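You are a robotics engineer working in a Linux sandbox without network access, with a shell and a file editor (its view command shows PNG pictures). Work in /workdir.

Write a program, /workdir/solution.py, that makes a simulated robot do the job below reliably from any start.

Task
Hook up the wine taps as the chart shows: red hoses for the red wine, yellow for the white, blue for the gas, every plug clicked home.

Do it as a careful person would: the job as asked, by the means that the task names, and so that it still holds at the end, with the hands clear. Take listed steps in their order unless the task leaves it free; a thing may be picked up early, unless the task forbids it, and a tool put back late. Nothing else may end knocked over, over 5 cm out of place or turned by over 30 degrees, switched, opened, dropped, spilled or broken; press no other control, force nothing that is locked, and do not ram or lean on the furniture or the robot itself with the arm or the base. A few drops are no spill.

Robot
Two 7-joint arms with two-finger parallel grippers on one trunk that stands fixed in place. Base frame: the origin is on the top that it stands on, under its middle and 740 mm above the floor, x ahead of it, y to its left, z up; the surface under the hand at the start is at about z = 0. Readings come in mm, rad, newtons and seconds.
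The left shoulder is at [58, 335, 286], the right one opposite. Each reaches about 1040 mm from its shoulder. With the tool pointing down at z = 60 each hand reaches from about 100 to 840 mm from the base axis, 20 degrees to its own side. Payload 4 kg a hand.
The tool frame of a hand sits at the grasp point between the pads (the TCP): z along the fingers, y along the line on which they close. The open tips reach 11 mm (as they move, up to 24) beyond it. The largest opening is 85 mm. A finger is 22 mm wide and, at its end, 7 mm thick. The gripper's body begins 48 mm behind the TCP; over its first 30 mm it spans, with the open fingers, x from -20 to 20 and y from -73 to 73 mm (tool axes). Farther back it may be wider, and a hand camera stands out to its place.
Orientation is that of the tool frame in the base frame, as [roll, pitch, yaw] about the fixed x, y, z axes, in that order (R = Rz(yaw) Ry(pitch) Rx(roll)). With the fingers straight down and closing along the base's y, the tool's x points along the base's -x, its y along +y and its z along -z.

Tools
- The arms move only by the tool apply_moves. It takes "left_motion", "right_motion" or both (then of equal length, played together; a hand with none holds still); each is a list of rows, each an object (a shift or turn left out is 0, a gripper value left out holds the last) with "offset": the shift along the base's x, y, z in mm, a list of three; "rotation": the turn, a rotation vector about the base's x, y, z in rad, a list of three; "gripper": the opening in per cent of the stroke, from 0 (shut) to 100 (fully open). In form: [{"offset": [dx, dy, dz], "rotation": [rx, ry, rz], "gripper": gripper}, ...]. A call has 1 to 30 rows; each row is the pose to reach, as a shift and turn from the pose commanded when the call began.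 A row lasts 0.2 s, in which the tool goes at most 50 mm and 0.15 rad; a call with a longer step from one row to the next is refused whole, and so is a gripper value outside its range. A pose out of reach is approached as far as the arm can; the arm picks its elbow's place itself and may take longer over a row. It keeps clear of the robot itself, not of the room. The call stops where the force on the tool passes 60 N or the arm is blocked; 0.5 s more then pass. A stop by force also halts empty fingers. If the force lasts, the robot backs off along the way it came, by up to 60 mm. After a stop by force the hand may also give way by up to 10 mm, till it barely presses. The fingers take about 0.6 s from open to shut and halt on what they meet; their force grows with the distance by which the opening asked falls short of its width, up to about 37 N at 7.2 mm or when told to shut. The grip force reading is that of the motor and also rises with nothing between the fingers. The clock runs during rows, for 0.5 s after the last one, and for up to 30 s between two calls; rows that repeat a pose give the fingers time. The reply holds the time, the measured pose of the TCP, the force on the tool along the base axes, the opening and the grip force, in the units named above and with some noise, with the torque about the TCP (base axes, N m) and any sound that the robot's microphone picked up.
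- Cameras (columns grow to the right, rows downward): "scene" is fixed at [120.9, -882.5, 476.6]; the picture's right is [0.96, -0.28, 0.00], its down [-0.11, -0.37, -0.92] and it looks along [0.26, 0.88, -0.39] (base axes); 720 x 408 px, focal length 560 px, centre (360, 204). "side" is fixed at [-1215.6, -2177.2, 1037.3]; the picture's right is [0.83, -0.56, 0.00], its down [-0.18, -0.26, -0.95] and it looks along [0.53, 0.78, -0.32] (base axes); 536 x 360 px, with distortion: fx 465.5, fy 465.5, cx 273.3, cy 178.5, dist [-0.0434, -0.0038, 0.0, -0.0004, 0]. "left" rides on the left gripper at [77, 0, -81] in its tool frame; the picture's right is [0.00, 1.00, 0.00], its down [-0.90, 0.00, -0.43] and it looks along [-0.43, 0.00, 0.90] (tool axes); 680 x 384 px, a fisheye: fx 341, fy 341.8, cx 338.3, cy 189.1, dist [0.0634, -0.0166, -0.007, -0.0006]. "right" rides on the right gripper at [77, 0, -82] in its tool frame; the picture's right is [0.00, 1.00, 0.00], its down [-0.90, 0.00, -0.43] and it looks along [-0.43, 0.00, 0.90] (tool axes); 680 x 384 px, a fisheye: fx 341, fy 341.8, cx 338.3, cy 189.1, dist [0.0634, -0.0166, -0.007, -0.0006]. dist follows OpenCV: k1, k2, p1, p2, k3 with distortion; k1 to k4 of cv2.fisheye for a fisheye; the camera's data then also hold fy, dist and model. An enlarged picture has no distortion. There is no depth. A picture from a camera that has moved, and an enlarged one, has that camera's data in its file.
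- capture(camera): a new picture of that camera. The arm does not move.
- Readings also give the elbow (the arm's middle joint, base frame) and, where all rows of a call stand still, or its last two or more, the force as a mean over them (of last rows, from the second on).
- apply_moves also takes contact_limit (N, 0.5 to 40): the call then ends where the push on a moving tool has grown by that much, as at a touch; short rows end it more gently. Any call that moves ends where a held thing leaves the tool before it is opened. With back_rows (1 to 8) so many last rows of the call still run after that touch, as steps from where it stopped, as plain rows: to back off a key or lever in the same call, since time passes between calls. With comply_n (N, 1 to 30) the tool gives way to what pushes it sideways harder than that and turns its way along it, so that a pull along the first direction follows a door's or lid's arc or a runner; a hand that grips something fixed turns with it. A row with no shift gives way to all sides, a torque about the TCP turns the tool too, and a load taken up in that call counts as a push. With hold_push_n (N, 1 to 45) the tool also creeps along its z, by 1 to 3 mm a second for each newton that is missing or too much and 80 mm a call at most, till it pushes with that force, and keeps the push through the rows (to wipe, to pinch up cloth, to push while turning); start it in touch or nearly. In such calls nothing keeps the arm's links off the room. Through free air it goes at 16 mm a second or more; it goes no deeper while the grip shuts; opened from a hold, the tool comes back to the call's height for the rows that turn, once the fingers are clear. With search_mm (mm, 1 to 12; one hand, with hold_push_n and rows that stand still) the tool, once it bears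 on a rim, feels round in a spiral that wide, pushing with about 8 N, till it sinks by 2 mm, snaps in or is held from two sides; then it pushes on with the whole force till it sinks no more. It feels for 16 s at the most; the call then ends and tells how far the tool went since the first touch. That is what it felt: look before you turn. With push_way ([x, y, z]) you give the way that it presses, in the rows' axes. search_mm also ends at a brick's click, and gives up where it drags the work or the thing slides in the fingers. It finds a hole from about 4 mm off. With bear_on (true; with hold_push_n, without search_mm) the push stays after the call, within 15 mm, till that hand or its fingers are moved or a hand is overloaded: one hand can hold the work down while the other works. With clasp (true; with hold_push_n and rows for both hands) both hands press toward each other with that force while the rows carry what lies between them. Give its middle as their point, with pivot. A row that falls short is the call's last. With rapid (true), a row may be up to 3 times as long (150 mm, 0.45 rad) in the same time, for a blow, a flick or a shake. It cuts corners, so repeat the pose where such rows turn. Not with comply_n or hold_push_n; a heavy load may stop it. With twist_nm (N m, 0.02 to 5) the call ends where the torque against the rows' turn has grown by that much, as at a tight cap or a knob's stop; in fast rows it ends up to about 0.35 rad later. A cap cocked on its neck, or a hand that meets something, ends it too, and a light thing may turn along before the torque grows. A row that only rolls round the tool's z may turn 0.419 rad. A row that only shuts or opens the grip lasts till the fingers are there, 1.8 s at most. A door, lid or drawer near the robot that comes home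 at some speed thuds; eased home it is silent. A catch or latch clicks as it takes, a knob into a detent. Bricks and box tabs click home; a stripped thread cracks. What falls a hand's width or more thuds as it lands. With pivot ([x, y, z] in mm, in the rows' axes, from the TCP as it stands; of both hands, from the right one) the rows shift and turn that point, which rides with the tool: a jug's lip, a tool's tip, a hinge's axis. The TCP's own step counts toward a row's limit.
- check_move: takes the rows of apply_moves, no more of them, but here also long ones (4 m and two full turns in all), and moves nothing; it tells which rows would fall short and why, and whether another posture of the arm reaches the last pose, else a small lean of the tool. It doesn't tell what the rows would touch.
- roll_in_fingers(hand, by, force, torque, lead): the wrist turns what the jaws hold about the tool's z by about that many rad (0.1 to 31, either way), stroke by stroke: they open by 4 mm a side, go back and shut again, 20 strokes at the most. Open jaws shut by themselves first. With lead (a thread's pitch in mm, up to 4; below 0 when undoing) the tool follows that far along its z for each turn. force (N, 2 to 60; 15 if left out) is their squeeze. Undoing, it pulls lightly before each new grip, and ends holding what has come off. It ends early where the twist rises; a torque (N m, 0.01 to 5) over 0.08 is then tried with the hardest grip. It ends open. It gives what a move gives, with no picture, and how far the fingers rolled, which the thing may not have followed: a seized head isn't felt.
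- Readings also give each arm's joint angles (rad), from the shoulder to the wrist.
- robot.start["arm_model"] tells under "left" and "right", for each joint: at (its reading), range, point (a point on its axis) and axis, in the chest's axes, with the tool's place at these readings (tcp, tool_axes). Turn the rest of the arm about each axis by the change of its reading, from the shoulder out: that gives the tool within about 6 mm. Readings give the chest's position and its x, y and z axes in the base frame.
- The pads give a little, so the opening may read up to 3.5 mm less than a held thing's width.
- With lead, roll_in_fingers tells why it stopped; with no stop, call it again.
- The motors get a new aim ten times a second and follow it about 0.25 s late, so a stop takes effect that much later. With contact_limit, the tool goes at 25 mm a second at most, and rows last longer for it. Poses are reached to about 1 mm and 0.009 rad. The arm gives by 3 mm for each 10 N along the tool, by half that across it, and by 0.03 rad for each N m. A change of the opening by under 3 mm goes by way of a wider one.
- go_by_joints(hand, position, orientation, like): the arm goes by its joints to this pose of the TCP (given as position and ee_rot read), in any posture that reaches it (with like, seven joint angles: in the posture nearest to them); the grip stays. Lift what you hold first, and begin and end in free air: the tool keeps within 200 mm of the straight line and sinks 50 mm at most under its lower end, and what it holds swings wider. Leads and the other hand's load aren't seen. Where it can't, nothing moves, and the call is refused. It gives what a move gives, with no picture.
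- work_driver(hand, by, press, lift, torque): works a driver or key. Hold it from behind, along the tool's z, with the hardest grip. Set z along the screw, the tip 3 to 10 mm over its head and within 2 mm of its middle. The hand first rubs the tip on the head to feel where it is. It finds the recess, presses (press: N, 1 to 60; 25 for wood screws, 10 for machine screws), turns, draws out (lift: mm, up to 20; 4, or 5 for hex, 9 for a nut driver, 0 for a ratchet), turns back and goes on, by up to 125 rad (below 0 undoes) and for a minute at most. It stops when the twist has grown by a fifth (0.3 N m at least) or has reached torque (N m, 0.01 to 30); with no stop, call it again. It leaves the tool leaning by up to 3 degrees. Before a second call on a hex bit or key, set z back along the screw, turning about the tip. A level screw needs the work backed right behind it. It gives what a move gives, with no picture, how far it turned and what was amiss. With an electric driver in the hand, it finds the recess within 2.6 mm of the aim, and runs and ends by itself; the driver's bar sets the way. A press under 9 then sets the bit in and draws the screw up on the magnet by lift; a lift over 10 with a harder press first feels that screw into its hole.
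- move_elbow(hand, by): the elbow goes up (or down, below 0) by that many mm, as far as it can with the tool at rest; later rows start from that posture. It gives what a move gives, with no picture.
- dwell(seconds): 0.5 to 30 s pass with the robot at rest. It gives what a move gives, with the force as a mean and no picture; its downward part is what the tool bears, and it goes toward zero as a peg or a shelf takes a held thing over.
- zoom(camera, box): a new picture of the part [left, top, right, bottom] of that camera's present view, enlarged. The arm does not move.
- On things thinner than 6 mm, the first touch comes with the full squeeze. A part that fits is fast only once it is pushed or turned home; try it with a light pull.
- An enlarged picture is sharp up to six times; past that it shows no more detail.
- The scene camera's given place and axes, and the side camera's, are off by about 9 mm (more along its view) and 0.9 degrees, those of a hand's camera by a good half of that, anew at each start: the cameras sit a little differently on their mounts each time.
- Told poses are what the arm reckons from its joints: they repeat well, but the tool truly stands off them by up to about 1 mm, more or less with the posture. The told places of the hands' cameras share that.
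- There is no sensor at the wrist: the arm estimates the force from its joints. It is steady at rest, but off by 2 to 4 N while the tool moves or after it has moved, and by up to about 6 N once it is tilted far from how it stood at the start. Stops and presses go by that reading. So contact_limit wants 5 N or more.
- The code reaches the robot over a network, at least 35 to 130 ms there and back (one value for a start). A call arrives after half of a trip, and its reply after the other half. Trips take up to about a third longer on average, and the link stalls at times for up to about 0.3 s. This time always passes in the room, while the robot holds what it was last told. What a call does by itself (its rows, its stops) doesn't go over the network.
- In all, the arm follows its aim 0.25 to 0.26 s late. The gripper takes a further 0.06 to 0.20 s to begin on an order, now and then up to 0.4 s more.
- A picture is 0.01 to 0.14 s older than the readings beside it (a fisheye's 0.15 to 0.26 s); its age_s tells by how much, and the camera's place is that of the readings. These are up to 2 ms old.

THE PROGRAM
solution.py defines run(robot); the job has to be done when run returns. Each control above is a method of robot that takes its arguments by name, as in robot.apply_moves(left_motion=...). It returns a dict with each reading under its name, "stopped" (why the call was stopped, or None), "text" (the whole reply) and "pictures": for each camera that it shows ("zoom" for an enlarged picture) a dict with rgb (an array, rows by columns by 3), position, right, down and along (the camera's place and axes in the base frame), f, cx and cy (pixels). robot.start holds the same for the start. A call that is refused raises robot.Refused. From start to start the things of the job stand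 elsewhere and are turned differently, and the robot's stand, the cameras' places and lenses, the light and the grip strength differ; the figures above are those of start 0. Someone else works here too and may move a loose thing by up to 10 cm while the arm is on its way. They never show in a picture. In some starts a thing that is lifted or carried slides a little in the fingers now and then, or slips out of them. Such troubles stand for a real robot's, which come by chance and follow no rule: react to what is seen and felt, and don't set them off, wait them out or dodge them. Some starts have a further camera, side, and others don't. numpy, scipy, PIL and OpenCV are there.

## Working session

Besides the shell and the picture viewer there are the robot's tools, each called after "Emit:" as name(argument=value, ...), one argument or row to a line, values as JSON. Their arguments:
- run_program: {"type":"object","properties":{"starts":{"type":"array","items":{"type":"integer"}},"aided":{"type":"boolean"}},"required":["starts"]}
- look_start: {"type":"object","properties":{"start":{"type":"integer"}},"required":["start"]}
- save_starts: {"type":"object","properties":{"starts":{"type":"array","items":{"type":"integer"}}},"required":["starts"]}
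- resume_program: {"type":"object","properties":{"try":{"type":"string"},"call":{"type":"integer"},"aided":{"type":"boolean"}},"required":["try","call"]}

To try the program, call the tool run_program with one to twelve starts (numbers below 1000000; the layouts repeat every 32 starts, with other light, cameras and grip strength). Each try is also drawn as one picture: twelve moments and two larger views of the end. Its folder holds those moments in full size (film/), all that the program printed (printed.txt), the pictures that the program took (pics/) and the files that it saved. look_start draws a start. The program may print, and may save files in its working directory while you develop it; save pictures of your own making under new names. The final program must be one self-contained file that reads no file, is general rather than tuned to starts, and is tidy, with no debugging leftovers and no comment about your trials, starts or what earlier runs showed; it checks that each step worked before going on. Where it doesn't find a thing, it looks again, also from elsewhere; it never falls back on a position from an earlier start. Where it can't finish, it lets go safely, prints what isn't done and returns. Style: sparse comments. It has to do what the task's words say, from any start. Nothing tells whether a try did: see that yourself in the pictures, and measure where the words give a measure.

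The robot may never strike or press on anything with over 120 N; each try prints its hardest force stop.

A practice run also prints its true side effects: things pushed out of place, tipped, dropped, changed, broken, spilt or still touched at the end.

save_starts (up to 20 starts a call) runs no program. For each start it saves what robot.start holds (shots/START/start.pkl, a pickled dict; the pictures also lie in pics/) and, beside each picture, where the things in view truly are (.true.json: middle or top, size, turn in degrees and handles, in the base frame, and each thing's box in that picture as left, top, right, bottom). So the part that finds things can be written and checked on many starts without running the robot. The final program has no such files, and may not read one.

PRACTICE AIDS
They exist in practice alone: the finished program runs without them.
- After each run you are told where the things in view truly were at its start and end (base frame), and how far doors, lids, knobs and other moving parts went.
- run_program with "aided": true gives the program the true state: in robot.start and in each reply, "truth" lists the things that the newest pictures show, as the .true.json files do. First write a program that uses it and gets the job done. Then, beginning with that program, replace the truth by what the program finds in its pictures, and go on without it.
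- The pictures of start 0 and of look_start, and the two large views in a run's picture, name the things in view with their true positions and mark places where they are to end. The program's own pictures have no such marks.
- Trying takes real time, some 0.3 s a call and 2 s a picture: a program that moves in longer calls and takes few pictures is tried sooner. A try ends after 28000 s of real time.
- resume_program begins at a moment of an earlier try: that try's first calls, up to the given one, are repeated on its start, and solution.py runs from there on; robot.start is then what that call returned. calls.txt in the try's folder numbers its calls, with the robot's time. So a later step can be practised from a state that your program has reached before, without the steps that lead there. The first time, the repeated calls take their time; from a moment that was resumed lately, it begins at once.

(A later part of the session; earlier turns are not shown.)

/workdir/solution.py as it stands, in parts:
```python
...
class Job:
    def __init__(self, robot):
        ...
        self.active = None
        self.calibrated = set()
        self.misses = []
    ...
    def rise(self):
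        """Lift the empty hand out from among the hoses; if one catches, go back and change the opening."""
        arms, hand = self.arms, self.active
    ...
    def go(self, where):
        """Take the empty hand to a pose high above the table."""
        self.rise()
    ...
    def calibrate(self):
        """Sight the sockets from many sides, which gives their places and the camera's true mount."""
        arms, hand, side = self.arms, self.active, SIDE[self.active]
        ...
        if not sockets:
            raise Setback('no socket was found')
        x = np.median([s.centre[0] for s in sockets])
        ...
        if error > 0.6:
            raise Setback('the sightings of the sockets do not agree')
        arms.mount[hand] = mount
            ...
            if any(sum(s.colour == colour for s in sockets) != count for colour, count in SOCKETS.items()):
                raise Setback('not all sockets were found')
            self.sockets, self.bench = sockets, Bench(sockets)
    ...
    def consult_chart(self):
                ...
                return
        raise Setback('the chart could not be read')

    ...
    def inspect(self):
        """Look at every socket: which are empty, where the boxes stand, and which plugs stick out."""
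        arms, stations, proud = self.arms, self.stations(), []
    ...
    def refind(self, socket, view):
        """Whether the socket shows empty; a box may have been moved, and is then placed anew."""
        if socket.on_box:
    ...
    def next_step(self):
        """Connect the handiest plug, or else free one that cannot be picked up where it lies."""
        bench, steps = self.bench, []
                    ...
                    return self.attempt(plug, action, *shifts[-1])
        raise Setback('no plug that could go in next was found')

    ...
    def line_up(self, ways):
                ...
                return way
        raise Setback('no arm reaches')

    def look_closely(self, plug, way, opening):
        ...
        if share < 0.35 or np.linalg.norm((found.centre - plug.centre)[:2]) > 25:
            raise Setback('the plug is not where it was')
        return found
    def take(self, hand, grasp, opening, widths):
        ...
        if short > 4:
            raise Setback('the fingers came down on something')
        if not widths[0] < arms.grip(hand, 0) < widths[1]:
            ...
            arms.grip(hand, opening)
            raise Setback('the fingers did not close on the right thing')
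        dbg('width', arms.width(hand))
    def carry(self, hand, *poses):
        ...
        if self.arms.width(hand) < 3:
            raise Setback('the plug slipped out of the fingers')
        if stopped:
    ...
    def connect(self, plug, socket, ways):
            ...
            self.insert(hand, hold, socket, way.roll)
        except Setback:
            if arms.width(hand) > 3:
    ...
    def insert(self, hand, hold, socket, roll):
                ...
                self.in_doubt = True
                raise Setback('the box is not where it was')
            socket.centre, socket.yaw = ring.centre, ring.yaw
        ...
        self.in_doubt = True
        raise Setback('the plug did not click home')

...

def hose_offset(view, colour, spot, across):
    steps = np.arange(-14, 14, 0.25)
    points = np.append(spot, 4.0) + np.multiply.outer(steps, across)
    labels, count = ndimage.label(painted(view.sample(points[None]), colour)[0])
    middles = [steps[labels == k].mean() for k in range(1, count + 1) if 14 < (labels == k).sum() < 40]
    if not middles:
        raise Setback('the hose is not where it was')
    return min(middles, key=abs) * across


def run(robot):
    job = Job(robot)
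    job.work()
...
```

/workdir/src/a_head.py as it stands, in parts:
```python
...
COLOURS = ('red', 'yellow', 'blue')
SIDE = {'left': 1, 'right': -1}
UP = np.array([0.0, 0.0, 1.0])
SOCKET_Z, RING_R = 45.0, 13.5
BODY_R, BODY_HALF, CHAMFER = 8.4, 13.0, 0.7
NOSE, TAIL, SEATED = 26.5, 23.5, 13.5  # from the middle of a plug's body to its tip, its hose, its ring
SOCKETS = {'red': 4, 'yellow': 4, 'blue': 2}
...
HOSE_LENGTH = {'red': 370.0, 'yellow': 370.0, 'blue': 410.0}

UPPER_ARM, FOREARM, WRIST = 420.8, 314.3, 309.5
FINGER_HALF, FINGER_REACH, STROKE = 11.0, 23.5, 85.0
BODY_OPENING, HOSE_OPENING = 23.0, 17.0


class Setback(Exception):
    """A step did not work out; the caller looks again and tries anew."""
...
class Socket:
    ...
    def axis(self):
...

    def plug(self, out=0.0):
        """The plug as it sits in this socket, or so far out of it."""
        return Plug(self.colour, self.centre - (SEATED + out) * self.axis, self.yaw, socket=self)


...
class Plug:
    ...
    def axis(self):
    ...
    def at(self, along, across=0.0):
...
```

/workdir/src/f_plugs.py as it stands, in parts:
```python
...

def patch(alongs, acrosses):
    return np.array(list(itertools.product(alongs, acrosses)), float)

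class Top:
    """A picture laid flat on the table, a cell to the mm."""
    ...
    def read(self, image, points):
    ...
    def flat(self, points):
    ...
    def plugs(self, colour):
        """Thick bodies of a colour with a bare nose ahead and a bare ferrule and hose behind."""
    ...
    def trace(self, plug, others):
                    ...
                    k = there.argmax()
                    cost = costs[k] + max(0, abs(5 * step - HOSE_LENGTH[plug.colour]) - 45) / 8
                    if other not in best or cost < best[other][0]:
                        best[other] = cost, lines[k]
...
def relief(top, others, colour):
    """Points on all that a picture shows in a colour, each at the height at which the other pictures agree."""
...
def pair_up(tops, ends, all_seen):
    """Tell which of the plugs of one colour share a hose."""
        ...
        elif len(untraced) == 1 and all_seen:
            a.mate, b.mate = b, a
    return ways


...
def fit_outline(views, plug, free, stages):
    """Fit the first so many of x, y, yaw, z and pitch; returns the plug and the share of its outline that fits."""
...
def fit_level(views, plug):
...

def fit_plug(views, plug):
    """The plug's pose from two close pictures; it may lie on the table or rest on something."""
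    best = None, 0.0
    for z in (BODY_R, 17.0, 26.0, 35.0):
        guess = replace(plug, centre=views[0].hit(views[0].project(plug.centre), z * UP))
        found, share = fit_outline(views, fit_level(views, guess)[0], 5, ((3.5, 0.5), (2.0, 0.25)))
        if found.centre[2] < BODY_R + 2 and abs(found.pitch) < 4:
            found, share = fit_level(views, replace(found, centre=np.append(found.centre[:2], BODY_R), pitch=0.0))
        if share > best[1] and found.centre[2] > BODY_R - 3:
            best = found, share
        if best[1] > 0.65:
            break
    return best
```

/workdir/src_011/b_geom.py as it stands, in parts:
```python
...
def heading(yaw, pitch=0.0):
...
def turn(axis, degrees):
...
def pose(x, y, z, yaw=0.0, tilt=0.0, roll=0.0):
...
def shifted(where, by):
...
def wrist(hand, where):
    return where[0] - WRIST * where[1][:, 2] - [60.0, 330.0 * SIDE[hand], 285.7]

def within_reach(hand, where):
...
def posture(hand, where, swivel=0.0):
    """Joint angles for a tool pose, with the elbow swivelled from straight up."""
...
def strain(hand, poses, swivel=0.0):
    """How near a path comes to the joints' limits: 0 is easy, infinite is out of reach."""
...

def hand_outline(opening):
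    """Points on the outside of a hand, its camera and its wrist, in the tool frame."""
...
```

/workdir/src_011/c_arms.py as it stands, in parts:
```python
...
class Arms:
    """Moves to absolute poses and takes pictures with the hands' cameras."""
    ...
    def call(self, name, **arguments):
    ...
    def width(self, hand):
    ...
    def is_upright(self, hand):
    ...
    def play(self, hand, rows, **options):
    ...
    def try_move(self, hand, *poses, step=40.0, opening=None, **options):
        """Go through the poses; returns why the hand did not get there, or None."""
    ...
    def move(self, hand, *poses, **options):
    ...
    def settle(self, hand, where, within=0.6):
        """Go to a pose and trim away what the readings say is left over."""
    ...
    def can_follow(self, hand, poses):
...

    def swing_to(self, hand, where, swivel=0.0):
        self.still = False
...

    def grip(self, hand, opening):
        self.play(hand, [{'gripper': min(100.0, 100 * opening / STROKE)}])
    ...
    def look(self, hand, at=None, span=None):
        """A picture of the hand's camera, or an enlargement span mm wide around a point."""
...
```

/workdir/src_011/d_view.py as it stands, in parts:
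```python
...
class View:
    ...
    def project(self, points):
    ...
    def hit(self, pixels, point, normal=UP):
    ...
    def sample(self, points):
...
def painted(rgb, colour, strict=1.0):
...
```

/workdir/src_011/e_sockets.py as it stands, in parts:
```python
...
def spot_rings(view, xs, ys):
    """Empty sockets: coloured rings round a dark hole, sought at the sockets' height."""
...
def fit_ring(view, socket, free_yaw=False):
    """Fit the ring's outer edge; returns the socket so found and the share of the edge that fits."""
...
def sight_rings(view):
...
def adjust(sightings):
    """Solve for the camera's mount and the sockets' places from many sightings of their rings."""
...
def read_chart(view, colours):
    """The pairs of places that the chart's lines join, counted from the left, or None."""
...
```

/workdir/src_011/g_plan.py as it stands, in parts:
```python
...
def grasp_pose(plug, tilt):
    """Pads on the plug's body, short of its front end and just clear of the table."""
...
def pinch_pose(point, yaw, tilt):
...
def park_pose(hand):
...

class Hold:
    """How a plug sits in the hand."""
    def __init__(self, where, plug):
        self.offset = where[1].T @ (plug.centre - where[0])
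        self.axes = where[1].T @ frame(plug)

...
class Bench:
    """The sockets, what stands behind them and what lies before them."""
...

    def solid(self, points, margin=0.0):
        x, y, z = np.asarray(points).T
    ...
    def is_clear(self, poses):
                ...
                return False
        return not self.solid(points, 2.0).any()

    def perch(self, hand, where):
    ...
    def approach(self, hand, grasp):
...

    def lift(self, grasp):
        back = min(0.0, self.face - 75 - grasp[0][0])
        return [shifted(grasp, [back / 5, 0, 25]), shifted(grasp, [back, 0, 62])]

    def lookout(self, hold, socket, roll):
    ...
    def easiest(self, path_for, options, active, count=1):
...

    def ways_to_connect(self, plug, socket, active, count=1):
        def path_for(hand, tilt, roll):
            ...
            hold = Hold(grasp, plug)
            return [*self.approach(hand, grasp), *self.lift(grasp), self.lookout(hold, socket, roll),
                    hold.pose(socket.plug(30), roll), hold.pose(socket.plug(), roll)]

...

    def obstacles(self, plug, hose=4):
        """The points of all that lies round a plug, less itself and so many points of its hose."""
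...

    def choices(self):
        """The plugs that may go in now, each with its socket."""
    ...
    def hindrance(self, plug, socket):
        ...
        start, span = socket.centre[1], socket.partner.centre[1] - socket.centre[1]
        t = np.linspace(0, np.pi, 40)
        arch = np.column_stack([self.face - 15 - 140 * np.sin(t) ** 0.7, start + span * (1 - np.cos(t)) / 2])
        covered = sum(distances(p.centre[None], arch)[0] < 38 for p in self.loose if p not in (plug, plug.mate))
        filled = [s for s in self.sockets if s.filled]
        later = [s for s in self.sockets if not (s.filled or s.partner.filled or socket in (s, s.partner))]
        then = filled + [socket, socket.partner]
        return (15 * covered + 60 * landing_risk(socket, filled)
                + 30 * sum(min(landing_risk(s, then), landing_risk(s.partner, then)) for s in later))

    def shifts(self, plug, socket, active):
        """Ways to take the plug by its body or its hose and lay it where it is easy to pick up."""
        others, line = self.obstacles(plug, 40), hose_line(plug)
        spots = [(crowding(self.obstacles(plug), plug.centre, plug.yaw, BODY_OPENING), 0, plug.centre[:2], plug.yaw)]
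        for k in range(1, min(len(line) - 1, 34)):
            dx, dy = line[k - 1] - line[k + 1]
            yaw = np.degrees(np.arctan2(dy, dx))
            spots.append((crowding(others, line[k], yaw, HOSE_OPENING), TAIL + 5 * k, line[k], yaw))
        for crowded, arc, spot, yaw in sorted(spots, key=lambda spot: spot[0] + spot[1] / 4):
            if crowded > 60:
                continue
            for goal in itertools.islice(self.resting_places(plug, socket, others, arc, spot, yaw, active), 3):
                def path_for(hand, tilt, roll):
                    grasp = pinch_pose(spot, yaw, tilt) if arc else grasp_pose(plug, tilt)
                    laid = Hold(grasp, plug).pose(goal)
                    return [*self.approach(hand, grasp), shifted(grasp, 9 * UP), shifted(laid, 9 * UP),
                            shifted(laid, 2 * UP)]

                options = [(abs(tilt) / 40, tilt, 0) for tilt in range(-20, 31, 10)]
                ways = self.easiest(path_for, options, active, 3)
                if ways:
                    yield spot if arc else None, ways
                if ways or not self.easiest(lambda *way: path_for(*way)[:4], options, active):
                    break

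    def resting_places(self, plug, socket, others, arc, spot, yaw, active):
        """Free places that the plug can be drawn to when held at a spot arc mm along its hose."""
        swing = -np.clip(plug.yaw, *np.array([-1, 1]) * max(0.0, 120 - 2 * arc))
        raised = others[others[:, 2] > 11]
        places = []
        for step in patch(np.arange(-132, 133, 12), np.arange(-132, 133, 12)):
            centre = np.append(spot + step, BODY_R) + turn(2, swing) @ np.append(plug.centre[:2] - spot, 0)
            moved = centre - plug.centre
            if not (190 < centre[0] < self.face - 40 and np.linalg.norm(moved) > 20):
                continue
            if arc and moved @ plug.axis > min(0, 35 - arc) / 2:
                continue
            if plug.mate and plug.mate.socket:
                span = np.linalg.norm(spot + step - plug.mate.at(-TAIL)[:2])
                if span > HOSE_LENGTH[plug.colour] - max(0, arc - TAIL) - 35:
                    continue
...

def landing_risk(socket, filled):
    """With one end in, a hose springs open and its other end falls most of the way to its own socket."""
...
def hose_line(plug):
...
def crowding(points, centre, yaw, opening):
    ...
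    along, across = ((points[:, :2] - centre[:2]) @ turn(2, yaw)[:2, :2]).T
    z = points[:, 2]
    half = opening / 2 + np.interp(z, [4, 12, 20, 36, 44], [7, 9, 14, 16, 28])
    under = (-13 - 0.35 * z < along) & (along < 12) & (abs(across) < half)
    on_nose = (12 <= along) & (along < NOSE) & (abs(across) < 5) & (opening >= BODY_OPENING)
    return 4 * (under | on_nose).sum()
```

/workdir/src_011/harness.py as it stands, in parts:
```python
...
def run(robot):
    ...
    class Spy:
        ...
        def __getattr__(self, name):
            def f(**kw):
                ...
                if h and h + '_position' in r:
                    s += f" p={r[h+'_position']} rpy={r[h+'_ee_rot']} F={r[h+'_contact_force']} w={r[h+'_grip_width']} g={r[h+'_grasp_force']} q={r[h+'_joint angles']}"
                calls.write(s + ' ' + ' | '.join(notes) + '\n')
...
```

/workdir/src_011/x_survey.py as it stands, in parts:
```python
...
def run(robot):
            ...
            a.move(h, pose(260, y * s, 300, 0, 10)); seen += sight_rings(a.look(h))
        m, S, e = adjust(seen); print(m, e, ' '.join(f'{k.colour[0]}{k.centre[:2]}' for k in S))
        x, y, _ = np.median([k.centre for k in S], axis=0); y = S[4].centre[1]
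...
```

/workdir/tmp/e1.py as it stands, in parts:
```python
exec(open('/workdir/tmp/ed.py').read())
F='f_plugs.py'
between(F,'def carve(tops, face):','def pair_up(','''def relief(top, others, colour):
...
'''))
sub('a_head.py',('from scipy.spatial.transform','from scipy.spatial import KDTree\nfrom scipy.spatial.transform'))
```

```bash
cd /workdir && cat > tmp/e2.py <<'EOF'
exec(open('/workdir/tmp/ed.py').read())
sub('a_head.py',('''    def plug(self, out=0.0):
        """The plug as it sits in this socket, or so far out of it."""
        return Plug(self.colour, self.centre - (SEATED + out) * self.axis, self.yaw, socket=self)
''','''    def plug(self, out=0.0, pitch=0.0):
        """The plug as it sits in this socket, or so far out of it and pitched about its tip."""
        tip = self.centre + (NOSE - SEATED - out) * self.axis
        return Plug(self.colour, tip - NOSE * heading(self.yaw, pitch), self.yaw, pitch, socket=self)
'''),
("BODY_OPENING, HOSE_OPENING = 23.0, 17.0\n","BODY_OPENING, HOSE_OPENING = 23.0, 17.0\nFREE = 24  # crowding, in square mm, that still lets the fingers down\n"),
("UPPER_ARM, FOREARM, WRIST = 420.8, 314.3, 309.5\n","SHOULDER = np.array([60.0, 330.0, 285.7])\nUPPER_ARM, FOREARM, WRIST = 420.8, 314.3, 309.5\n"))
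sub('b_geom.py',("[60.0, 330.0 * SIDE[hand], 285.7]","SHOULDER * [1, SIDE[hand], 1]"),
('def hand_outline(','''def waypoints(hand, start, goal):
    """Poses on the straight way that keep a wide swing by the joints from bulging forward."""
    (p0, R0), (p1, R1) = start, goal
    azimuths = [np.arctan2(*wrist(hand, where)[1::-1]) for where in (start, goal)]
    rolls = [posture(hand, where)[6] for where in (start, goal)]
    lean = Rot.align_vectors(R1[None, :, 2], R0[None, :, 2])[0].as_rotvec()
    for t in np.linspace(0, 1, 2 + int(np.ptp(azimuths) / 0.65))[1:-1]:
        p, R = p0 + t * (p1 - p0), cv2.Rodrigues(t * lean)[0] @ R0
        roll = np.interp(t, [0, 1], rolls) - posture(hand, (p, R))[6]
        yield p, R @ turn(2, SIDE[hand] * np.degrees(roll))


def hand_outline('''))
between('c_arms.py','    def swing_to(','    def grip(','''    def swing_to(self, hand, goal, swivel=0.0):
        self.still = False
        for where in [*(w for w in waypoints(hand, self.aim[hand], goal) if within_reach(hand, w)), goal]:
            reply = self.call('go_by_joints', hand=hand, position=where[0].tolist(),
                              orientation=Rot.from_matrix(where[1]).as_euler('xyz').tolist(),
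                              like=posture(hand, where, swivel * (where is goal)).tolist())
            arrived = not reply['stopped'] and np.linalg.norm(self.pose(hand)[0] - where[0]) < 8
            self.aim[hand] = where if arrived else self.pose(hand)
            if not arrived:
                raise Setback(reply['stopped'] or 'the arm fell short')

''')
sub('f_plugs.py',("""                    cost = costs[k] + max(0, abs(5 * step - HOSE_LENGTH[plug.colour]) - 45) / 8
""","""                    length = HOSE_LENGTH[plug.colour] + (plug.centre[2] + other.centre[2]) / 3
                    cost = costs[k] + max(0, abs(5 * step - length) - 22) / 5
"""))
between('f_plugs.py','def fit_plug(',None,'''def fit_plug(views, plug):
    """The plug's pose from two close pictures; it may lie on the table, tip forward or rest on something."""
    best = None, 0.0
    for z in sorted((BODY_R, 17.0, 26.0, 35.0, 44.0), key=lambda z: abs(z - plug.centre[2])):
        guess = replace(plug, centre=views[0].hit(views[0].project(plug.centre), z * UP))
        found, share = fit_outline(views, fit_level(views, guess)[0], 5, ((3.5, 0.5), (2.0, 0.25)))
        if found.centre[2] < BODY_R + 2 and found.pitch < 4:
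            dip = max(0.0, -found.pitch)
            centre = np.append(found.centre[:2], BODY_R + BODY_HALF * np.radians(dip))
            found, share = fit_level(views, replace(found, centre=centre, pitch=-dip))
        if share > best[1] and found.centre[2] > BODY_R - 3:
            best = found, share
        if best[1] > 0.65:
            break
    return best


def sticks_out(view, socket):
    """How far a plug stands out of its socket, by its bare ferrule, or None if no plug shows there."""
    along, across = np.meshgrid(np.arange(-4.0, -42, -0.25), np.arange(-1.0, 2), indexing='ij')
    own = painted(view.sample(socket.plug().at(along, across) + 4.5 * UP), socket.colour, 0.8).mean(1) > 0.5
    rear = np.argmin(own)
    if rear < 12 or own[rear + 8:rear + 28].mean() > 0.3 or own[rear + 52:rear + 68].sum() < 8:
        return None
    return -along[rear, 0] - BODY_HALF
''')

G='g_plan.py'
sub(G,('''        if not np.any(0): pass
''','') if False else ("        return not self.solid(points, 2.0).any()\n","""        columns = np.hypot(points[:, 0] - SHOULDER[0], abs(points[:, 1]) - SHOULDER[1]) < 82
        return not (self.solid(points, 2.0) | columns & (points[:, 2] < SHOULDER[2] + 90)).any()
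"""),
('''    def lift(self, grasp):
        back = min(0.0, self.face - 75 - grasp[0][0])
        return [shifted(grasp, [back / 5, 0, 25]), shifted(grasp, [back, 0, 62])]
''','''    def lift(self, grasp, aside):
        out = shifted(grasp, aside)
        back = min(0.0, self.face - 75 - out[0][0])
        return [shifted(grasp, 9 * UP), shifted(out, 10 * UP), shifted(out, [back / 5, 0, 25]),
                shifted(out, [back, 0, 62])]
'''),
("def ways_to_connect(self, plug, socket, active, count=1):","def ways_to_connect(self, plug, socket, aside, active, count=1):"),
("*self.lift(grasp), self.lookout(hold, socket, roll),\n                    hold.pose","*self.lift(grasp, aside), self.lookout(hold, socket, roll),\n                    hold.pose"),
("    def solid(self, points",'''    def survey(self, tops):
        """Find the loose plugs, which of them share a hose, and all that lies or hangs in the way."""
        eyes = np.array([top.view.p[1] for top in tops])
        self.loose = []
        for colour in COLOURS:
            clouds = [relief(top, [other for other in tops if other is not top], colour) for top in tops]
            points = np.concatenate([c[abs(c[:, 1:2] - eyes).argmin(1) == k] for k, c in enumerate(clouds)])
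            self.clutter[colour] = points[points[:, 0] < self.face - 15]
            seen = [sight for top, cloud in zip(tops, clouds) for sight in self.sight_plugs(top, cloud, colour)]
            sockets = [s for s in self.sockets if s.colour == colour and not (s.filled and s.partner.filled)]
            ends = [s.plug() for s in sockets if s.filled]
            for _, plug in sorted(seen, key=lambda sight: -sight[0]):
                if len(ends) < len(sockets) and all(np.linalg.norm(plug.centre - end.centre) > 15 for end in ends):
                    ends.append(plug)
                    self.loose.append(plug)
            pair_up(tops, ends, len(ends) == len(sockets))

    def sight_plugs(self, top, cloud, colour):
        seated = [top.flat(s.plug().centre) for s in self.sockets if s.filled and s.colour == colour]
        for score, plug in top.plugs(colour):
            cell = plug.centre[:2]
            z = np.median(cloud[np.argsort(distances(top.flat(cloud), cell[None]))[:30], 2])
            if z > 22:
                plug.centre = top.raised(cell, z - 2)
            if not (self.solid(np.linspace(plug.centre, top.view.p, 80), -4).any()
                    or any(np.linalg.norm(place - cell) < 13 for place in seated)):
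                yield score - abs(cell[1] - top.view.p[1]) / 1000, plug

    def solid(self, points'''),
("self.face - 15 - 140 * np.sin(t) ** 0.7","self.face - 15 - 152 * np.sin(t) ** 0.7"),
("""        covered = sum(distances(p.centre[None], arch)[0] < 38 for p in self.loose if p not in (plug, plug.mate))
""","""        gaps = np.array([distances(p.centre[None], arch)[0] for p in self.loose if p not in (plug, plug.mate)])
"""),
("(15 * covered + 60","(45 * np.exp(-(gaps / 34) ** 2).sum() + 60"),
("t = np.linspace(0, np.pi, 40)","t = np.linspace(0, np.pi, 80)"))
between(G,'    def obstacles(','    def choices(','''    def obstacles(self, plug, whole_hose=False):
        """The points of all that lies round a plug, less itself and the start or the whole of its hose."""
        own = self.clutter[plug.colour]
        hose = hose_line(plug) if whole_hose else plug.at(-TAIL - np.arange(0.0, 20, 5))
        itself = (distances(own, plug.at(np.arange(-9.0, 10, 3))) < 13) | (distances(own, hose[:40]) < 8)
        metal = patch([-23, -21, -19, -17, -15, 15, 17, 19, 21, 23, 25], (-2, 0, 2)).T
        points = np.concatenate([own[~itself | (own[:, 2] > plug.centre[2] + 15)],
                                 *(self.clutter[colour] for colour in COLOURS if colour != plug.colour),
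                                 *(other.at(*metal) for other in self.loose if other is not plug)])
        return points[distances(points, plug.centre[None]) < 260]

    def side_step(self, plug, points):
        """From how far aside the fingers must come to push away hoses that hang over a plug; None if they can't."""
        if crowding(points, plug.centre, plug.yaw, BODY_OPENING) <= FREE:
            return np.zeros(3)
        low = points[points[:, 2] < plug.centre[2] + 17]
        if crowding(low, plug.centre, plug.yaw, BODY_OPENING) > FREE or plug.centre[0] > self.face - 52:
            return None
        for step in sorted(patch((-24, -12, 0), np.arange(-56, 57, 4)), key=np.linalg.norm):
            aside = turn(2, plug.yaw) @ np.append(step, 0)
            if crowding(points, plug.centre + aside + 18 * UP, plug.yaw, BODY_OPENING + 10) <= FREE / 2:
                return aside
        return None

''')
between(G,'    def shifts(','def landing_risk(','''    def shifts(self, plug, socket, active):
        """Ways to take the plug by its body or its hose and lay it where it is easy to pick up."""
        others, line = self.obstacles(plug, whole_hose=True), hose_line(plug)
        own = self.clutter[plug.colour]
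        spots = [(crowding(self.obstacles(plug), plug.centre, plug.yaw, BODY_OPENING), 0, plug.centre, plug.yaw)]
        for k in range(1, min(len(line) - 1, 34)):
            dx, dy = line[k - 1] - line[k + 1]
            spot, yaw = np.append(line[k], BODY_R), np.degrees(np.arctan2(dy, dx))
            if (own[distances(own, spot[None]) < 7, 2] < 14).sum() > 5:
                spots.append((crowding(others, spot, yaw, HOSE_OPENING), TAIL + 5 * k, spot, yaw))
        for crowded, arc, spot, yaw in sorted(spots, key=lambda spot: spot[0] + spot[1] / 4):
            for goal in self.resting_places(plug, socket, others, arc, spot, yaw, active) if crowded <= 60 else []:
                def path_for(hand, tilt, roll):
                    grasp = pinch_pose(spot, yaw, tilt) if arc else grasp_pose(plug, tilt)
                    laid = Hold(grasp, plug).pose(goal)
                    if arc:
                        laid[0][2] = grasp[0][2]
                    return [*self.approach(hand, grasp), shifted(grasp, 9 * UP), shifted(laid, 9 * UP),
                            shifted(laid, 2 * UP)]

                options = [(abs(tilt) / 40, tilt, 0) for tilt in range(-20, 31, 10)]
                ways = self.easiest(path_for, options, active, 3)
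                if ways:
                    yield spot if arc else None, ways
                if ways or not self.easiest(lambda *way: path_for(*way)[:4], options, active):
                    break

    def resting_places(self, plug, socket, others, arc, spot, yaw, active):
        """The best places that the plug can be drawn to when held at a spot arc mm along its hose."""
        swing = -np.clip(plug.yaw, *np.array([-1, 1]) * max(0.0, 120 - 2 * arc))
        raised = others[others[:, 2] > 11]
        places = []
        for step in patch(np.arange(-132, 133, 12), np.arange(-132, 133, 12), [0]):
            centre = (spot + step + turn(2, swing) @ (plug.centre - spot)) * [1, 1, 0] + BODY_R * UP
            moved = centre - plug.centre
            if not (210 < centre[0] < self.face - 50 and np.linalg.norm(moved[:2]) > 20
                    and self.sockets[-1].centre[1] - 30 < centre[1] < self.sockets[0].centre[1] + 30):
                continue
            if arc and moved @ plug.axis > min(0, 35 - arc) / 2:
                continue
            if plug.mate and plug.mate.socket:
                span = np.linalg.norm(spot + step - plug.mate.at(-TAIL))
                if span > HOSE_LENGTH[plug.colour] - max(0, arc - TAIL) - 60:
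                    continue
            crowded = crowding(others, centre, plug.yaw + swing, BODY_OPENING + 14)
            places.append([crowded / 4 + np.linalg.norm(step) / 2 + np.linalg.norm(centre - socket.centre) / 8,
                           step, Plug(plug.colour, centre, plug.yaw + swing)])
        places = sorted(places, key=lambda place: place[0])[:60]
        for place in places:
            place[0] += max(crowding(raised, spot + t * place[1], yaw + t * swing, 10)
                            for t in np.linspace(0.1, 1, 10)) / 3
        goals = [goal for _, _, goal in sorted(places, key=lambda place: place[0])[:12]]
        return itertools.islice((g for g in goals if self.ways_to_connect(g, socket, np.zeros(3), active)), 3)


''')
sub(G,("""    z = points[:, 2]
""","""    z = points[:, 2] - centre[2] + BODY_R
"""),("    return 4 * (under | on_nose).sum()","    return 4 * ((under | on_nose) & (z > -4)).sum()"))
sub('f_plugs.py',('''def patch(alongs, acrosses):
    return np.array(list(itertools.product(alongs, acrosses)), float)''','''def patch(*ranges):
    return np.array(list(itertools.product(*ranges)), float)'''),
("""            a.mate, b.mate = b, a
    return ways
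""","""            a.mate, b.mate = b, a
    dbg(ends and ends[0].colour, ' '.join(f'{p.centre.round()}{p.yaw:.0f}' for p in ends), ' '.join(f"{ends.index(a)}-{ends.index(b)}:{v[0]:.0f},{5*len(v[1])}{'*' if a.mate is b else ''}" for (a,b),v in ways.items() if ends.index(a)<ends.index(b))) if ends else 0
"""))
EOF
python3 tmp/e2.py && cat > src/h_job.py <<'EOF'

# ---------------------------------------------------------------- the job

class Job:
    def __init__(self, robot):
        self.arms = Arms(robot)
        self.bench = Bench([Socket('', np.array([370.0, 0, SOCKET_Z]))])
        self.sockets = []
        self.active = None
        self.parked, self.calibrated = set(), set()
        self.attempts = []
        self.in_doubt = False

    def prepare(self):
        for hand in SIDE:
            if hand not in self.parked:
                p, R = self.arms.pose(hand)
                self.arms.try_move(hand, (np.array([290, p[1], 430.0]), R))
        for hand in SIDE:
            if hand not in self.parked:
                self.arms.swing_to(hand, park_pose(hand))
                self.parked.add(hand)
        for hand in ('right', 'left'):
            if hand not in self.calibrated:
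                self.use(hand)
                self.calibrate()
            if not self.sockets[0].partner:
                self.consult_chart()

    def rise(self):
        """Lift the empty hand out from among the hoses; if one catches, go back and change the opening."""
        arms, hand = self.arms, self.active
        start = arms.aim[hand]
        if start[0][2] > 250:
            return
        above = shifted(start, [-6, 0, max(30, 90 - start[0][2])])
        perch = self.bench.perch(hand, above)
        for opening in (50, 10, 70):
            if not arms.try_move(hand, above, shifted(above, 0.4 * (perch[0] - above[0])), step=10, contact_limit=8):
                break
            dbg('CAUGHT')
            arms.try_move(hand, above, shifted(start, 4 * UP), step=10, contact_limit=12)
            arms.grip(hand, opening)
        arms.try_move(hand, perch)

    def park(self):
        if self.active:
            self.rise()
            self.arms.swing_to(self.active, park_pose(self.active))
            self.active = None

    def use(self, hand):
        if hand != self.active:
            self.park()
            self.active = hand
        self.rise()

    def go(self, where):
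        """Take the empty hand to a pose high above the table."""
        self.use(self.active or 'right')
        if self.arms.width(self.active) < STROKE - 3:
            self.arms.grip(self.active, STROKE)
        if strain(self.active, [self.arms.aim[self.active], where]) < 1 and self.arms.is_upright(self.active):
            if not self.arms.try_move(self.active, where, step=50):
                return
        self.arms.swing_to(self.active, where)

    def calibrate(self):
        """Sight the sockets from many sides, which gives their places and the camera's true mount."""
        arms, hand, side = self.arms, self.active, SIDE[self.active]
        sightings = []
        stations = [(200, 300, 10), (0, 300, 10), (-200, 300, 10), (330, 300, 5), (-180, 260, 20), (100, 260, 20)]
        for k, (y, z, tilt) in enumerate(stations):
            self.go(pose(255, y * side, z, 0, tilt))
            sightings += sight_rings(arms.look(hand))
            sockets = adjust(sightings)[1] if sightings else []
            if len(sockets) >= (5 if self.sockets else sum(SOCKETS.values())) and k > 0:
                break
        if not sockets:
            raise Setback('no socket was found')
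        x = np.median([s.centre[0] for s in sockets])
        self.go(pose(x - 110, -20 * side, 280, 0, 10))
        for back, y, z, yaw, tilt in ((105, -20, 175, 0, 25), (100, -10, 140, -25, 20), (100, -50, 140, 25, 20),
                                      (70, -20, 140, 0, 0), (115, -40, 125, 0, 40)):
            arms.move(hand, pose(x - back, y * side, z, yaw * side, tilt))
            sightings += sight_rings(arms.look(hand))
        mount, sockets, error = adjust(sightings)
        dbg('calibrated', hand, mount, round(error, 2), ' '.join(f'{k.colour[0]}{k.centre[:2]}' for k in sockets))
        if error > 0.6:
            raise Setback('the sightings of the sockets do not agree')
        arms.mount[hand] = mount
        if not self.sockets:
            if any(sum(s.colour == colour for s in sockets) != count for colour, count in SOCKETS.items()):
                raise Setback('not all sockets were found')
            self.sockets, self.bench = sockets, Bench(sockets)
            for socket in sockets[:2]:
                socket.on_box = True
        self.calibrated.add(hand)

    def consult_chart(self):
        middle = np.median([s.centre for s in self.sockets], axis=0)
        for aside, z in ((20, 380), (-20, 400), (50, 350), (0, 430)):
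            self.go(pose(self.bench.face - 110, middle[1] + aside, z, 0, 35))
            view = self.arms.look(self.active, middle + [220, 20, 135], 460)
            pairs = read_chart(view, [s.colour for s in self.sockets])
            if pairs:
                for i, j in pairs:
                    self.sockets[i].partner, self.sockets[j].partner = self.sockets[j], self.sockets[i]
                return
        raise Setback('the chart could not be read')

    def stations(self, aside=0):
        """Three places across the table, each with a heading that spares the wrist; the nearest comes first."""
        side, here = SIDE[self.active], self.arms.aim[self.active][0][1]
        ys = np.array([250, 25, -200]) + aside
        stations = [(side * y, side * max(0, y - 200) / 4) for y in ys]
        return stations if side * here > ys[1] else stations[::-1]

    def overview(self, afresh):
        """Look over the table; afresh counts the tries that came to nothing and varies the places."""
        tops = []
        for back, (y, yaw) in zip((110, 170, 110), self.stations((0, 25, -25, 50)[afresh % 4])):
            self.go(pose(self.bench.face - back, y, 285 + 20 * (afresh % 3), yaw, -13))
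            view = self.arms.look(self.active)
            tops.append(Top(view, (240, view.p[1]), np.array([230, 480])))
        self.bench.survey(tops)

    def inspect(self):
        """Look at every socket: which are empty, where the boxes stand, and which plugs stick out."""
        arms, stations, proud = self.arms, self.stations(), []
        arms.heard.clear()
        for y, yaw in stations:
            self.go(pose(self.bench.face - 130, y, 270, yaw, 5))
            for socket in self.sockets:
                if y != min((other for other, _ in stations), key=lambda other: abs(other - socket.centre[1])):
                    continue
                view = arms.look(self.active, socket.plug().centre, 80)
                out = sticks_out(view, socket)
                dbg('inspect', self.sockets.index(socket), socket.filled, out)
                if out is None and self.refind(socket, view):
                    socket.filled = False
                elif out is not None:
                    socket.filled = out < 3 + 3 * socket.on_box
                    proud += [] if socket.filled else [socket.plug(out)]
        self.in_doubt = False
        return proud

    def refind(self, socket, view):
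        """Whether the socket shows empty; a box may have been moved, and is then placed anew."""
        if socket.on_box:
            view = self.arms.look(self.active)
        reach = 130 if socket.on_box else 8
        steps = np.arange(-reach, reach, 1.5)
        for spot in spot_rings(view, socket.centre[0] + steps, socket.centre[1] + steps):
            ring, share = fit_ring(view, spot)
            nearest = min((s for s in self.sockets if s.colour == ring.colour),
                          key=lambda s: np.linalg.norm(s.centre - ring.centre) + 1e3 * (s is not socket and s.on_box))
            if ring.colour == socket.colour and share > 0.6 and (
                    nearest is socket or np.linalg.norm(nearest.centre - ring.centre) > 25):
                if socket.on_box:
                    socket.centre = ring.centre
                return True
        return False

    def tried(self, plug):
        return sum(colour == plug.colour and np.linalg.norm(centre - plug.centre) < 20
                   for colour, centre in self.attempts)

    def next_step(self):
        """Connect the handiest plug, or else free one that cannot be picked up where it lies."""
        bench, steps = self.bench, []
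        for plug, socket in bench.choices():
            points, tried = bench.obstacles(plug), self.tried(plug)
            cost = (bench.hindrance(plug, socket) + 60 * tried - 10 * socket.on_box - 300 * socket.partner.filled
                    + np.linalg.norm(plug.centre - socket.centre) / 20)
            aside = bench.side_step(plug, points)
            if aside is None:
                trouble, aside = 200 + crowding(points, plug.centre, plug.yaw, BODY_OPENING) / 4, np.zeros(3)
            else:
                trouble = 1.5 * np.linalg.norm(aside) + 130 * (tried % 3 == 2)
            steps += [(cost + trouble, plug, socket, aside), (cost + 120, plug, socket, None)]
            dbg('choice', plug.colour[0], plug.centre.round(), self.sockets.index(socket), round(cost), round(trouble), aside)
        for _, plug, socket, aside in sorted(steps, key=lambda step: step[0]):
            if aside is not None:
                ways = bench.ways_to_connect(plug, socket, aside, self.active, 4)
                if ways:
                    return self.connect(plug, socket, aside, ways)
            else:
                shifts = list(itertools.islice(bench.shifts(plug, socket, self.active), 1 + 3 * self.tried(plug)))
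                if shifts:
                    return self.shift(plug, *shifts[-1])
        self.in_doubt = True
        raise Setback('no plug that could go in next was found')

    def line_up(self, plug, ways):
        self.attempts.append((plug.colour, plug.centre))
        for way in ways:
            self.use(way.hand)
            self.arms.swing_to(way.hand, way.path[0], way.swivel)
            dbg('way', way.hand, way.tilt, way.roll, way.swivel, round(way.cost, 2))
            if self.arms.can_follow(way.hand, way.path[1:]):
                return way
        raise Setback('no arm reaches')

    def look_closely(self, plug, way):
        views = []
        for where in way.path[1:3]:
            self.arms.move(way.hand, where, opening=BODY_OPENING)
            views.append(self.arms.look(way.hand, plug.centre, 100))
        found, share = fit_plug(views, plug)
        dbg('fit', plug.centre, round(plug.yaw), '->', found and (found.centre, round(found.yaw, 1), round(found.pitch, 1)), round(share, 2))
        if share < 0.35 or np.linalg.norm((found.centre - plug.centre)[:2]) > 25:
            raise Setback('the plug is not where it was')
        return found

    def take(self, hand, grasp, opening, aside=np.zeros(3)):
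        arms = self.arms
        if aside.any():
            arms.move(hand, shifted(grasp, aside + 55 * UP), shifted(grasp, aside + 18 * UP), step=15)
            stopped = arms.try_move(hand, shifted(grasp, 18 * UP), step=4, contact_limit=9)
            dbg('aside', arms.look(hand) and arms.readings[hand + '_contact_force'], stopped)
            if stopped:
                raise Setback('what hangs over the plug does not give way')
        arms.settle(hand, shifted(grasp, 18 * UP))
        arms.try_move(hand, grasp, step=5, contact_limit=9)
        dbg('down', round(arms.pose(hand)[0][2] - grasp[0][2], 1))
        if arms.pose(hand)[0][2] - grasp[0][2] > 4:
            raise Setback('the fingers came down on something')
        least, most = (15, 18.6) if opening == BODY_OPENING else (3, 11.5)
        if not least < arms.grip(hand, 0) < most:
            dbg('width', arms.width(hand))
            arms.grip(hand, opening)
            raise Setback('the fingers did not close on the right thing')

    def carry(self, hand, *poses):
        stopped = self.arms.try_move(hand, *poses, step=25, contact_limit=10)
        if self.arms.width(hand) < 3:
            raise Setback('the plug slipped out of the fingers')
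        if stopped:
            raise Setback(stopped)

    def shift(self, plug, spot, ways):
        dbg('SHIFT', plug.colour, plug.centre, spot, ways[0].path[-1][0] - ways[0].path[3][0])
        way = self.line_up(plug, ways)
        arms, hand, grasp = self.arms, way.hand, way.path[3]
        opening = BODY_OPENING if spot is None else HOSE_OPENING
        if spot is None:
            grasp = grasp_pose(self.look_closely(plug, way), way.tilt)
        else:
            arms.move(hand, *way.path[1:3], opening=opening)
            grasp = shifted(grasp, hose_offset(arms.look(hand, spot, 100), plug.colour, spot, grasp[1][:, 1]))
        self.take(hand, grasp, opening)
        try:
            arms.try_move(hand, *way.path[4:], step=10, contact_limit=7)
        finally:
            arms.grip(hand, opening + 6)

    def connect(self, plug, socket, aside, ways):
        dbg('CONNECT', plug.colour, plug.centre, self.sockets.index(socket), aside)
        way = self.line_up(plug, ways)
        arms, hand = self.arms, way.hand
        plug = self.look_closely(plug, way)
        grasp = grasp_pose(plug, way.tilt)
        self.take(hand, grasp, BODY_OPENING, aside)
        hold, lift = Hold(arms.pose(hand), plug), self.bench.lift(grasp, aside)
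        try:
            dbg(arms.look(hand, plug.centre, 60) and 'held')
            self.carry(hand, *lift)
            self.insert(hand, hold, socket, way.roll)
        except Setback:
            if arms.width(hand) > 3:
                below = [where for where in lift[::-1] if where[0][2] < arms.aim[hand][0][2] + 30]
                arms.try_move(hand, *below, shifted(grasp, 4 * UP), step=25, contact_limit=10)
            raise
        finally:
            arms.grip(hand, BODY_OPENING + 6)

    def insert(self, hand, hold, socket, roll):
        arms = self.arms
        self.carry(hand, self.bench.lookout(hold, socket, roll))
        if socket.on_box:
            ring, share = fit_ring(arms.look(hand, socket.centre, 70), socket, free_yaw=True)
            dbg('ring', ring.centre - socket.centre, round(ring.yaw, 1), round(share, 2))
            if share < 0.45:
                self.in_doubt = True
                raise Setback('the box is not where it was')
            socket.centre, socket.yaw = ring.centre, ring.yaw
        before = hold.pose(socket.plug(30), roll)
        self.carry(hand, before)
        # The push makes the wrist give and the plug's nose dip, so the nose starts a little high.
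        for pitch, raised in ((2.5, -0.5), (7.5, -1), (-2.5, -1), (2.5, 4), (2.5, -5)):
            arms.settle(hand, shifted(hold.pose(socket.plug(17, pitch), roll), raised * UP))
            dbg(arms.look(hand, socket.plug(17).centre, 60) and 'aimed')
            if self.push_home(hand, hold, socket):
                return
            arms.move(hand, shifted(arms.aim[hand], -18 * socket.axis), before, step=8)
            if arms.width(hand) < 15:
                break
        self.in_doubt = True
        raise Setback('the plug did not click home')

    def push_home(self, hand, hold, socket):
        arms = self.arms
        reply = arms.play(hand, [{}] * 5, hold_push_n=20, search_mm=6, push_way=socket.axis.tolist())
        arms.aim[hand] = p, R = arms.pose(hand)
        dbg('pushed', p + R @ hold.offset - socket.plug().centre, 'snap' in reply['text'])
        socket.filled = any(line.startswith('heard') and 'snap' in line for line in reply['text'].splitlines())
        if socket.filled and socket.on_box:
            socket.centre = np.append((p + R @ hold.offset + (SEATED - 1) * socket.axis)[:2], SOCKET_Z)
        return socket.filled

    def press_in(self, plug):
        """Push home a plug that sticks out of its socket."""
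        dbg('PRESS', plug.colour, plug.centre)
        self.in_doubt = True
        options = [(abs(tilt - 25) / 40, tilt, 0) for tilt in range(0, 36, 5)]
        way = self.line_up(plug, self.bench.easiest(
            lambda hand, tilt, _: self.bench.approach(hand, grasp_pose(plug, tilt)), options, self.active, 4))
        self.arms.move(way.hand, *way.path[1:3], opening=BODY_OPENING)
        self.take(way.hand, way.path[3], BODY_OPENING)
        try:
            self.push_home(way.hand, Hold(way.path[3], plug), plug.socket)
        finally:
            self.arms.grip(way.hand, BODY_OPENING + 6)

    def advance(self, afresh):
        """Do the next thing that is open; returns whether all plugs were seen to be home."""
        self.prepare()
        if self.in_doubt or all(s.filled for s in self.sockets) or any('pop' in sound for sound in self.arms.heard):
            proud = [plug for plug in self.inspect() if self.tried(plug) < 3]
            if proud:
                self.press_in(proud[0])
            if proud or all(s.filled for s in self.sockets):
                return not proud
        self.overview(afresh)
        if not any('pop' in sound for sound in self.arms.heard):
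            self.next_step()
        return False

    def work(self):
        setbacks = 0
        for _ in range(70):
            try:
                if self.advance(setbacks):
                    return
                setbacks = 0
            except Setback as setback:
                print('Setback:', setback)
                dbg('SETBACK', setback)
                setbacks += 1
                if setbacks > 10:
                    return

    def stand_clear(self):
        for _ in range(3):
            try:
                return self.park()
            except Setback as setback:
                print('Setback:', setback)

    def report(self):
        if not self.sockets:
            return 'Not done: the sockets were not found, and no hose is connected.'
        empty = [f'{s.colour} socket {k} from the left' for k, s in enumerate(self.sockets, 1) if not s.filled]
        if empty:
            return 'Not done: no plug is home in ' + ', '.join(empty) + '.'
        return 'Done: every plug clicked home as the chart shows.'


def run(robot):
    job = Job(robot)
    try:
        job.work()
    finally:
        job.stand_clear()
        print(job.report())
EOF
cat >> tmp/e3.py <<'EOF'
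exec(open('/workdir/tmp/ed.py').read())
sub('f_plugs.py',('def sticks_out(','''def hose_offset(view, colour, spot, across):
    """How far to the side of a spot the nearest hose lies."""
    steps = np.arange(-14, 14, 0.25)
    points = np.append(spot[:2], 4.0) + np.multiply.outer(steps, across)
    labels, count = ndimage.label(painted(view.sample(points[None]), colour)[0])
    middles = [steps[labels == k].mean() for k in range(1, count + 1) if 14 < (labels == k).sum() < 40]
    if not middles:
        raise Setback('the hose is not where it was')
    return min(middles, key=abs) * across


def sticks_out('''))
sub('g_plan.py',("""        self.offset = where[1].T @ (plug.centre - where[0])
""","""        self.offset = where[1].T @ (plug.centre - where[0]) * [1, centred is False, 1]
""") if False else ("class Hold:","class Hold:"))
sub('h_job.py',("""self.bench.lift(grasp, aside)
""","""self.bench.lift(grasp, aside)
        hold.offset[1] = 0.0
"""))
EOF
python3 tmp/e3.py; ./mk.sh
```

```text
1408 solution.py
```

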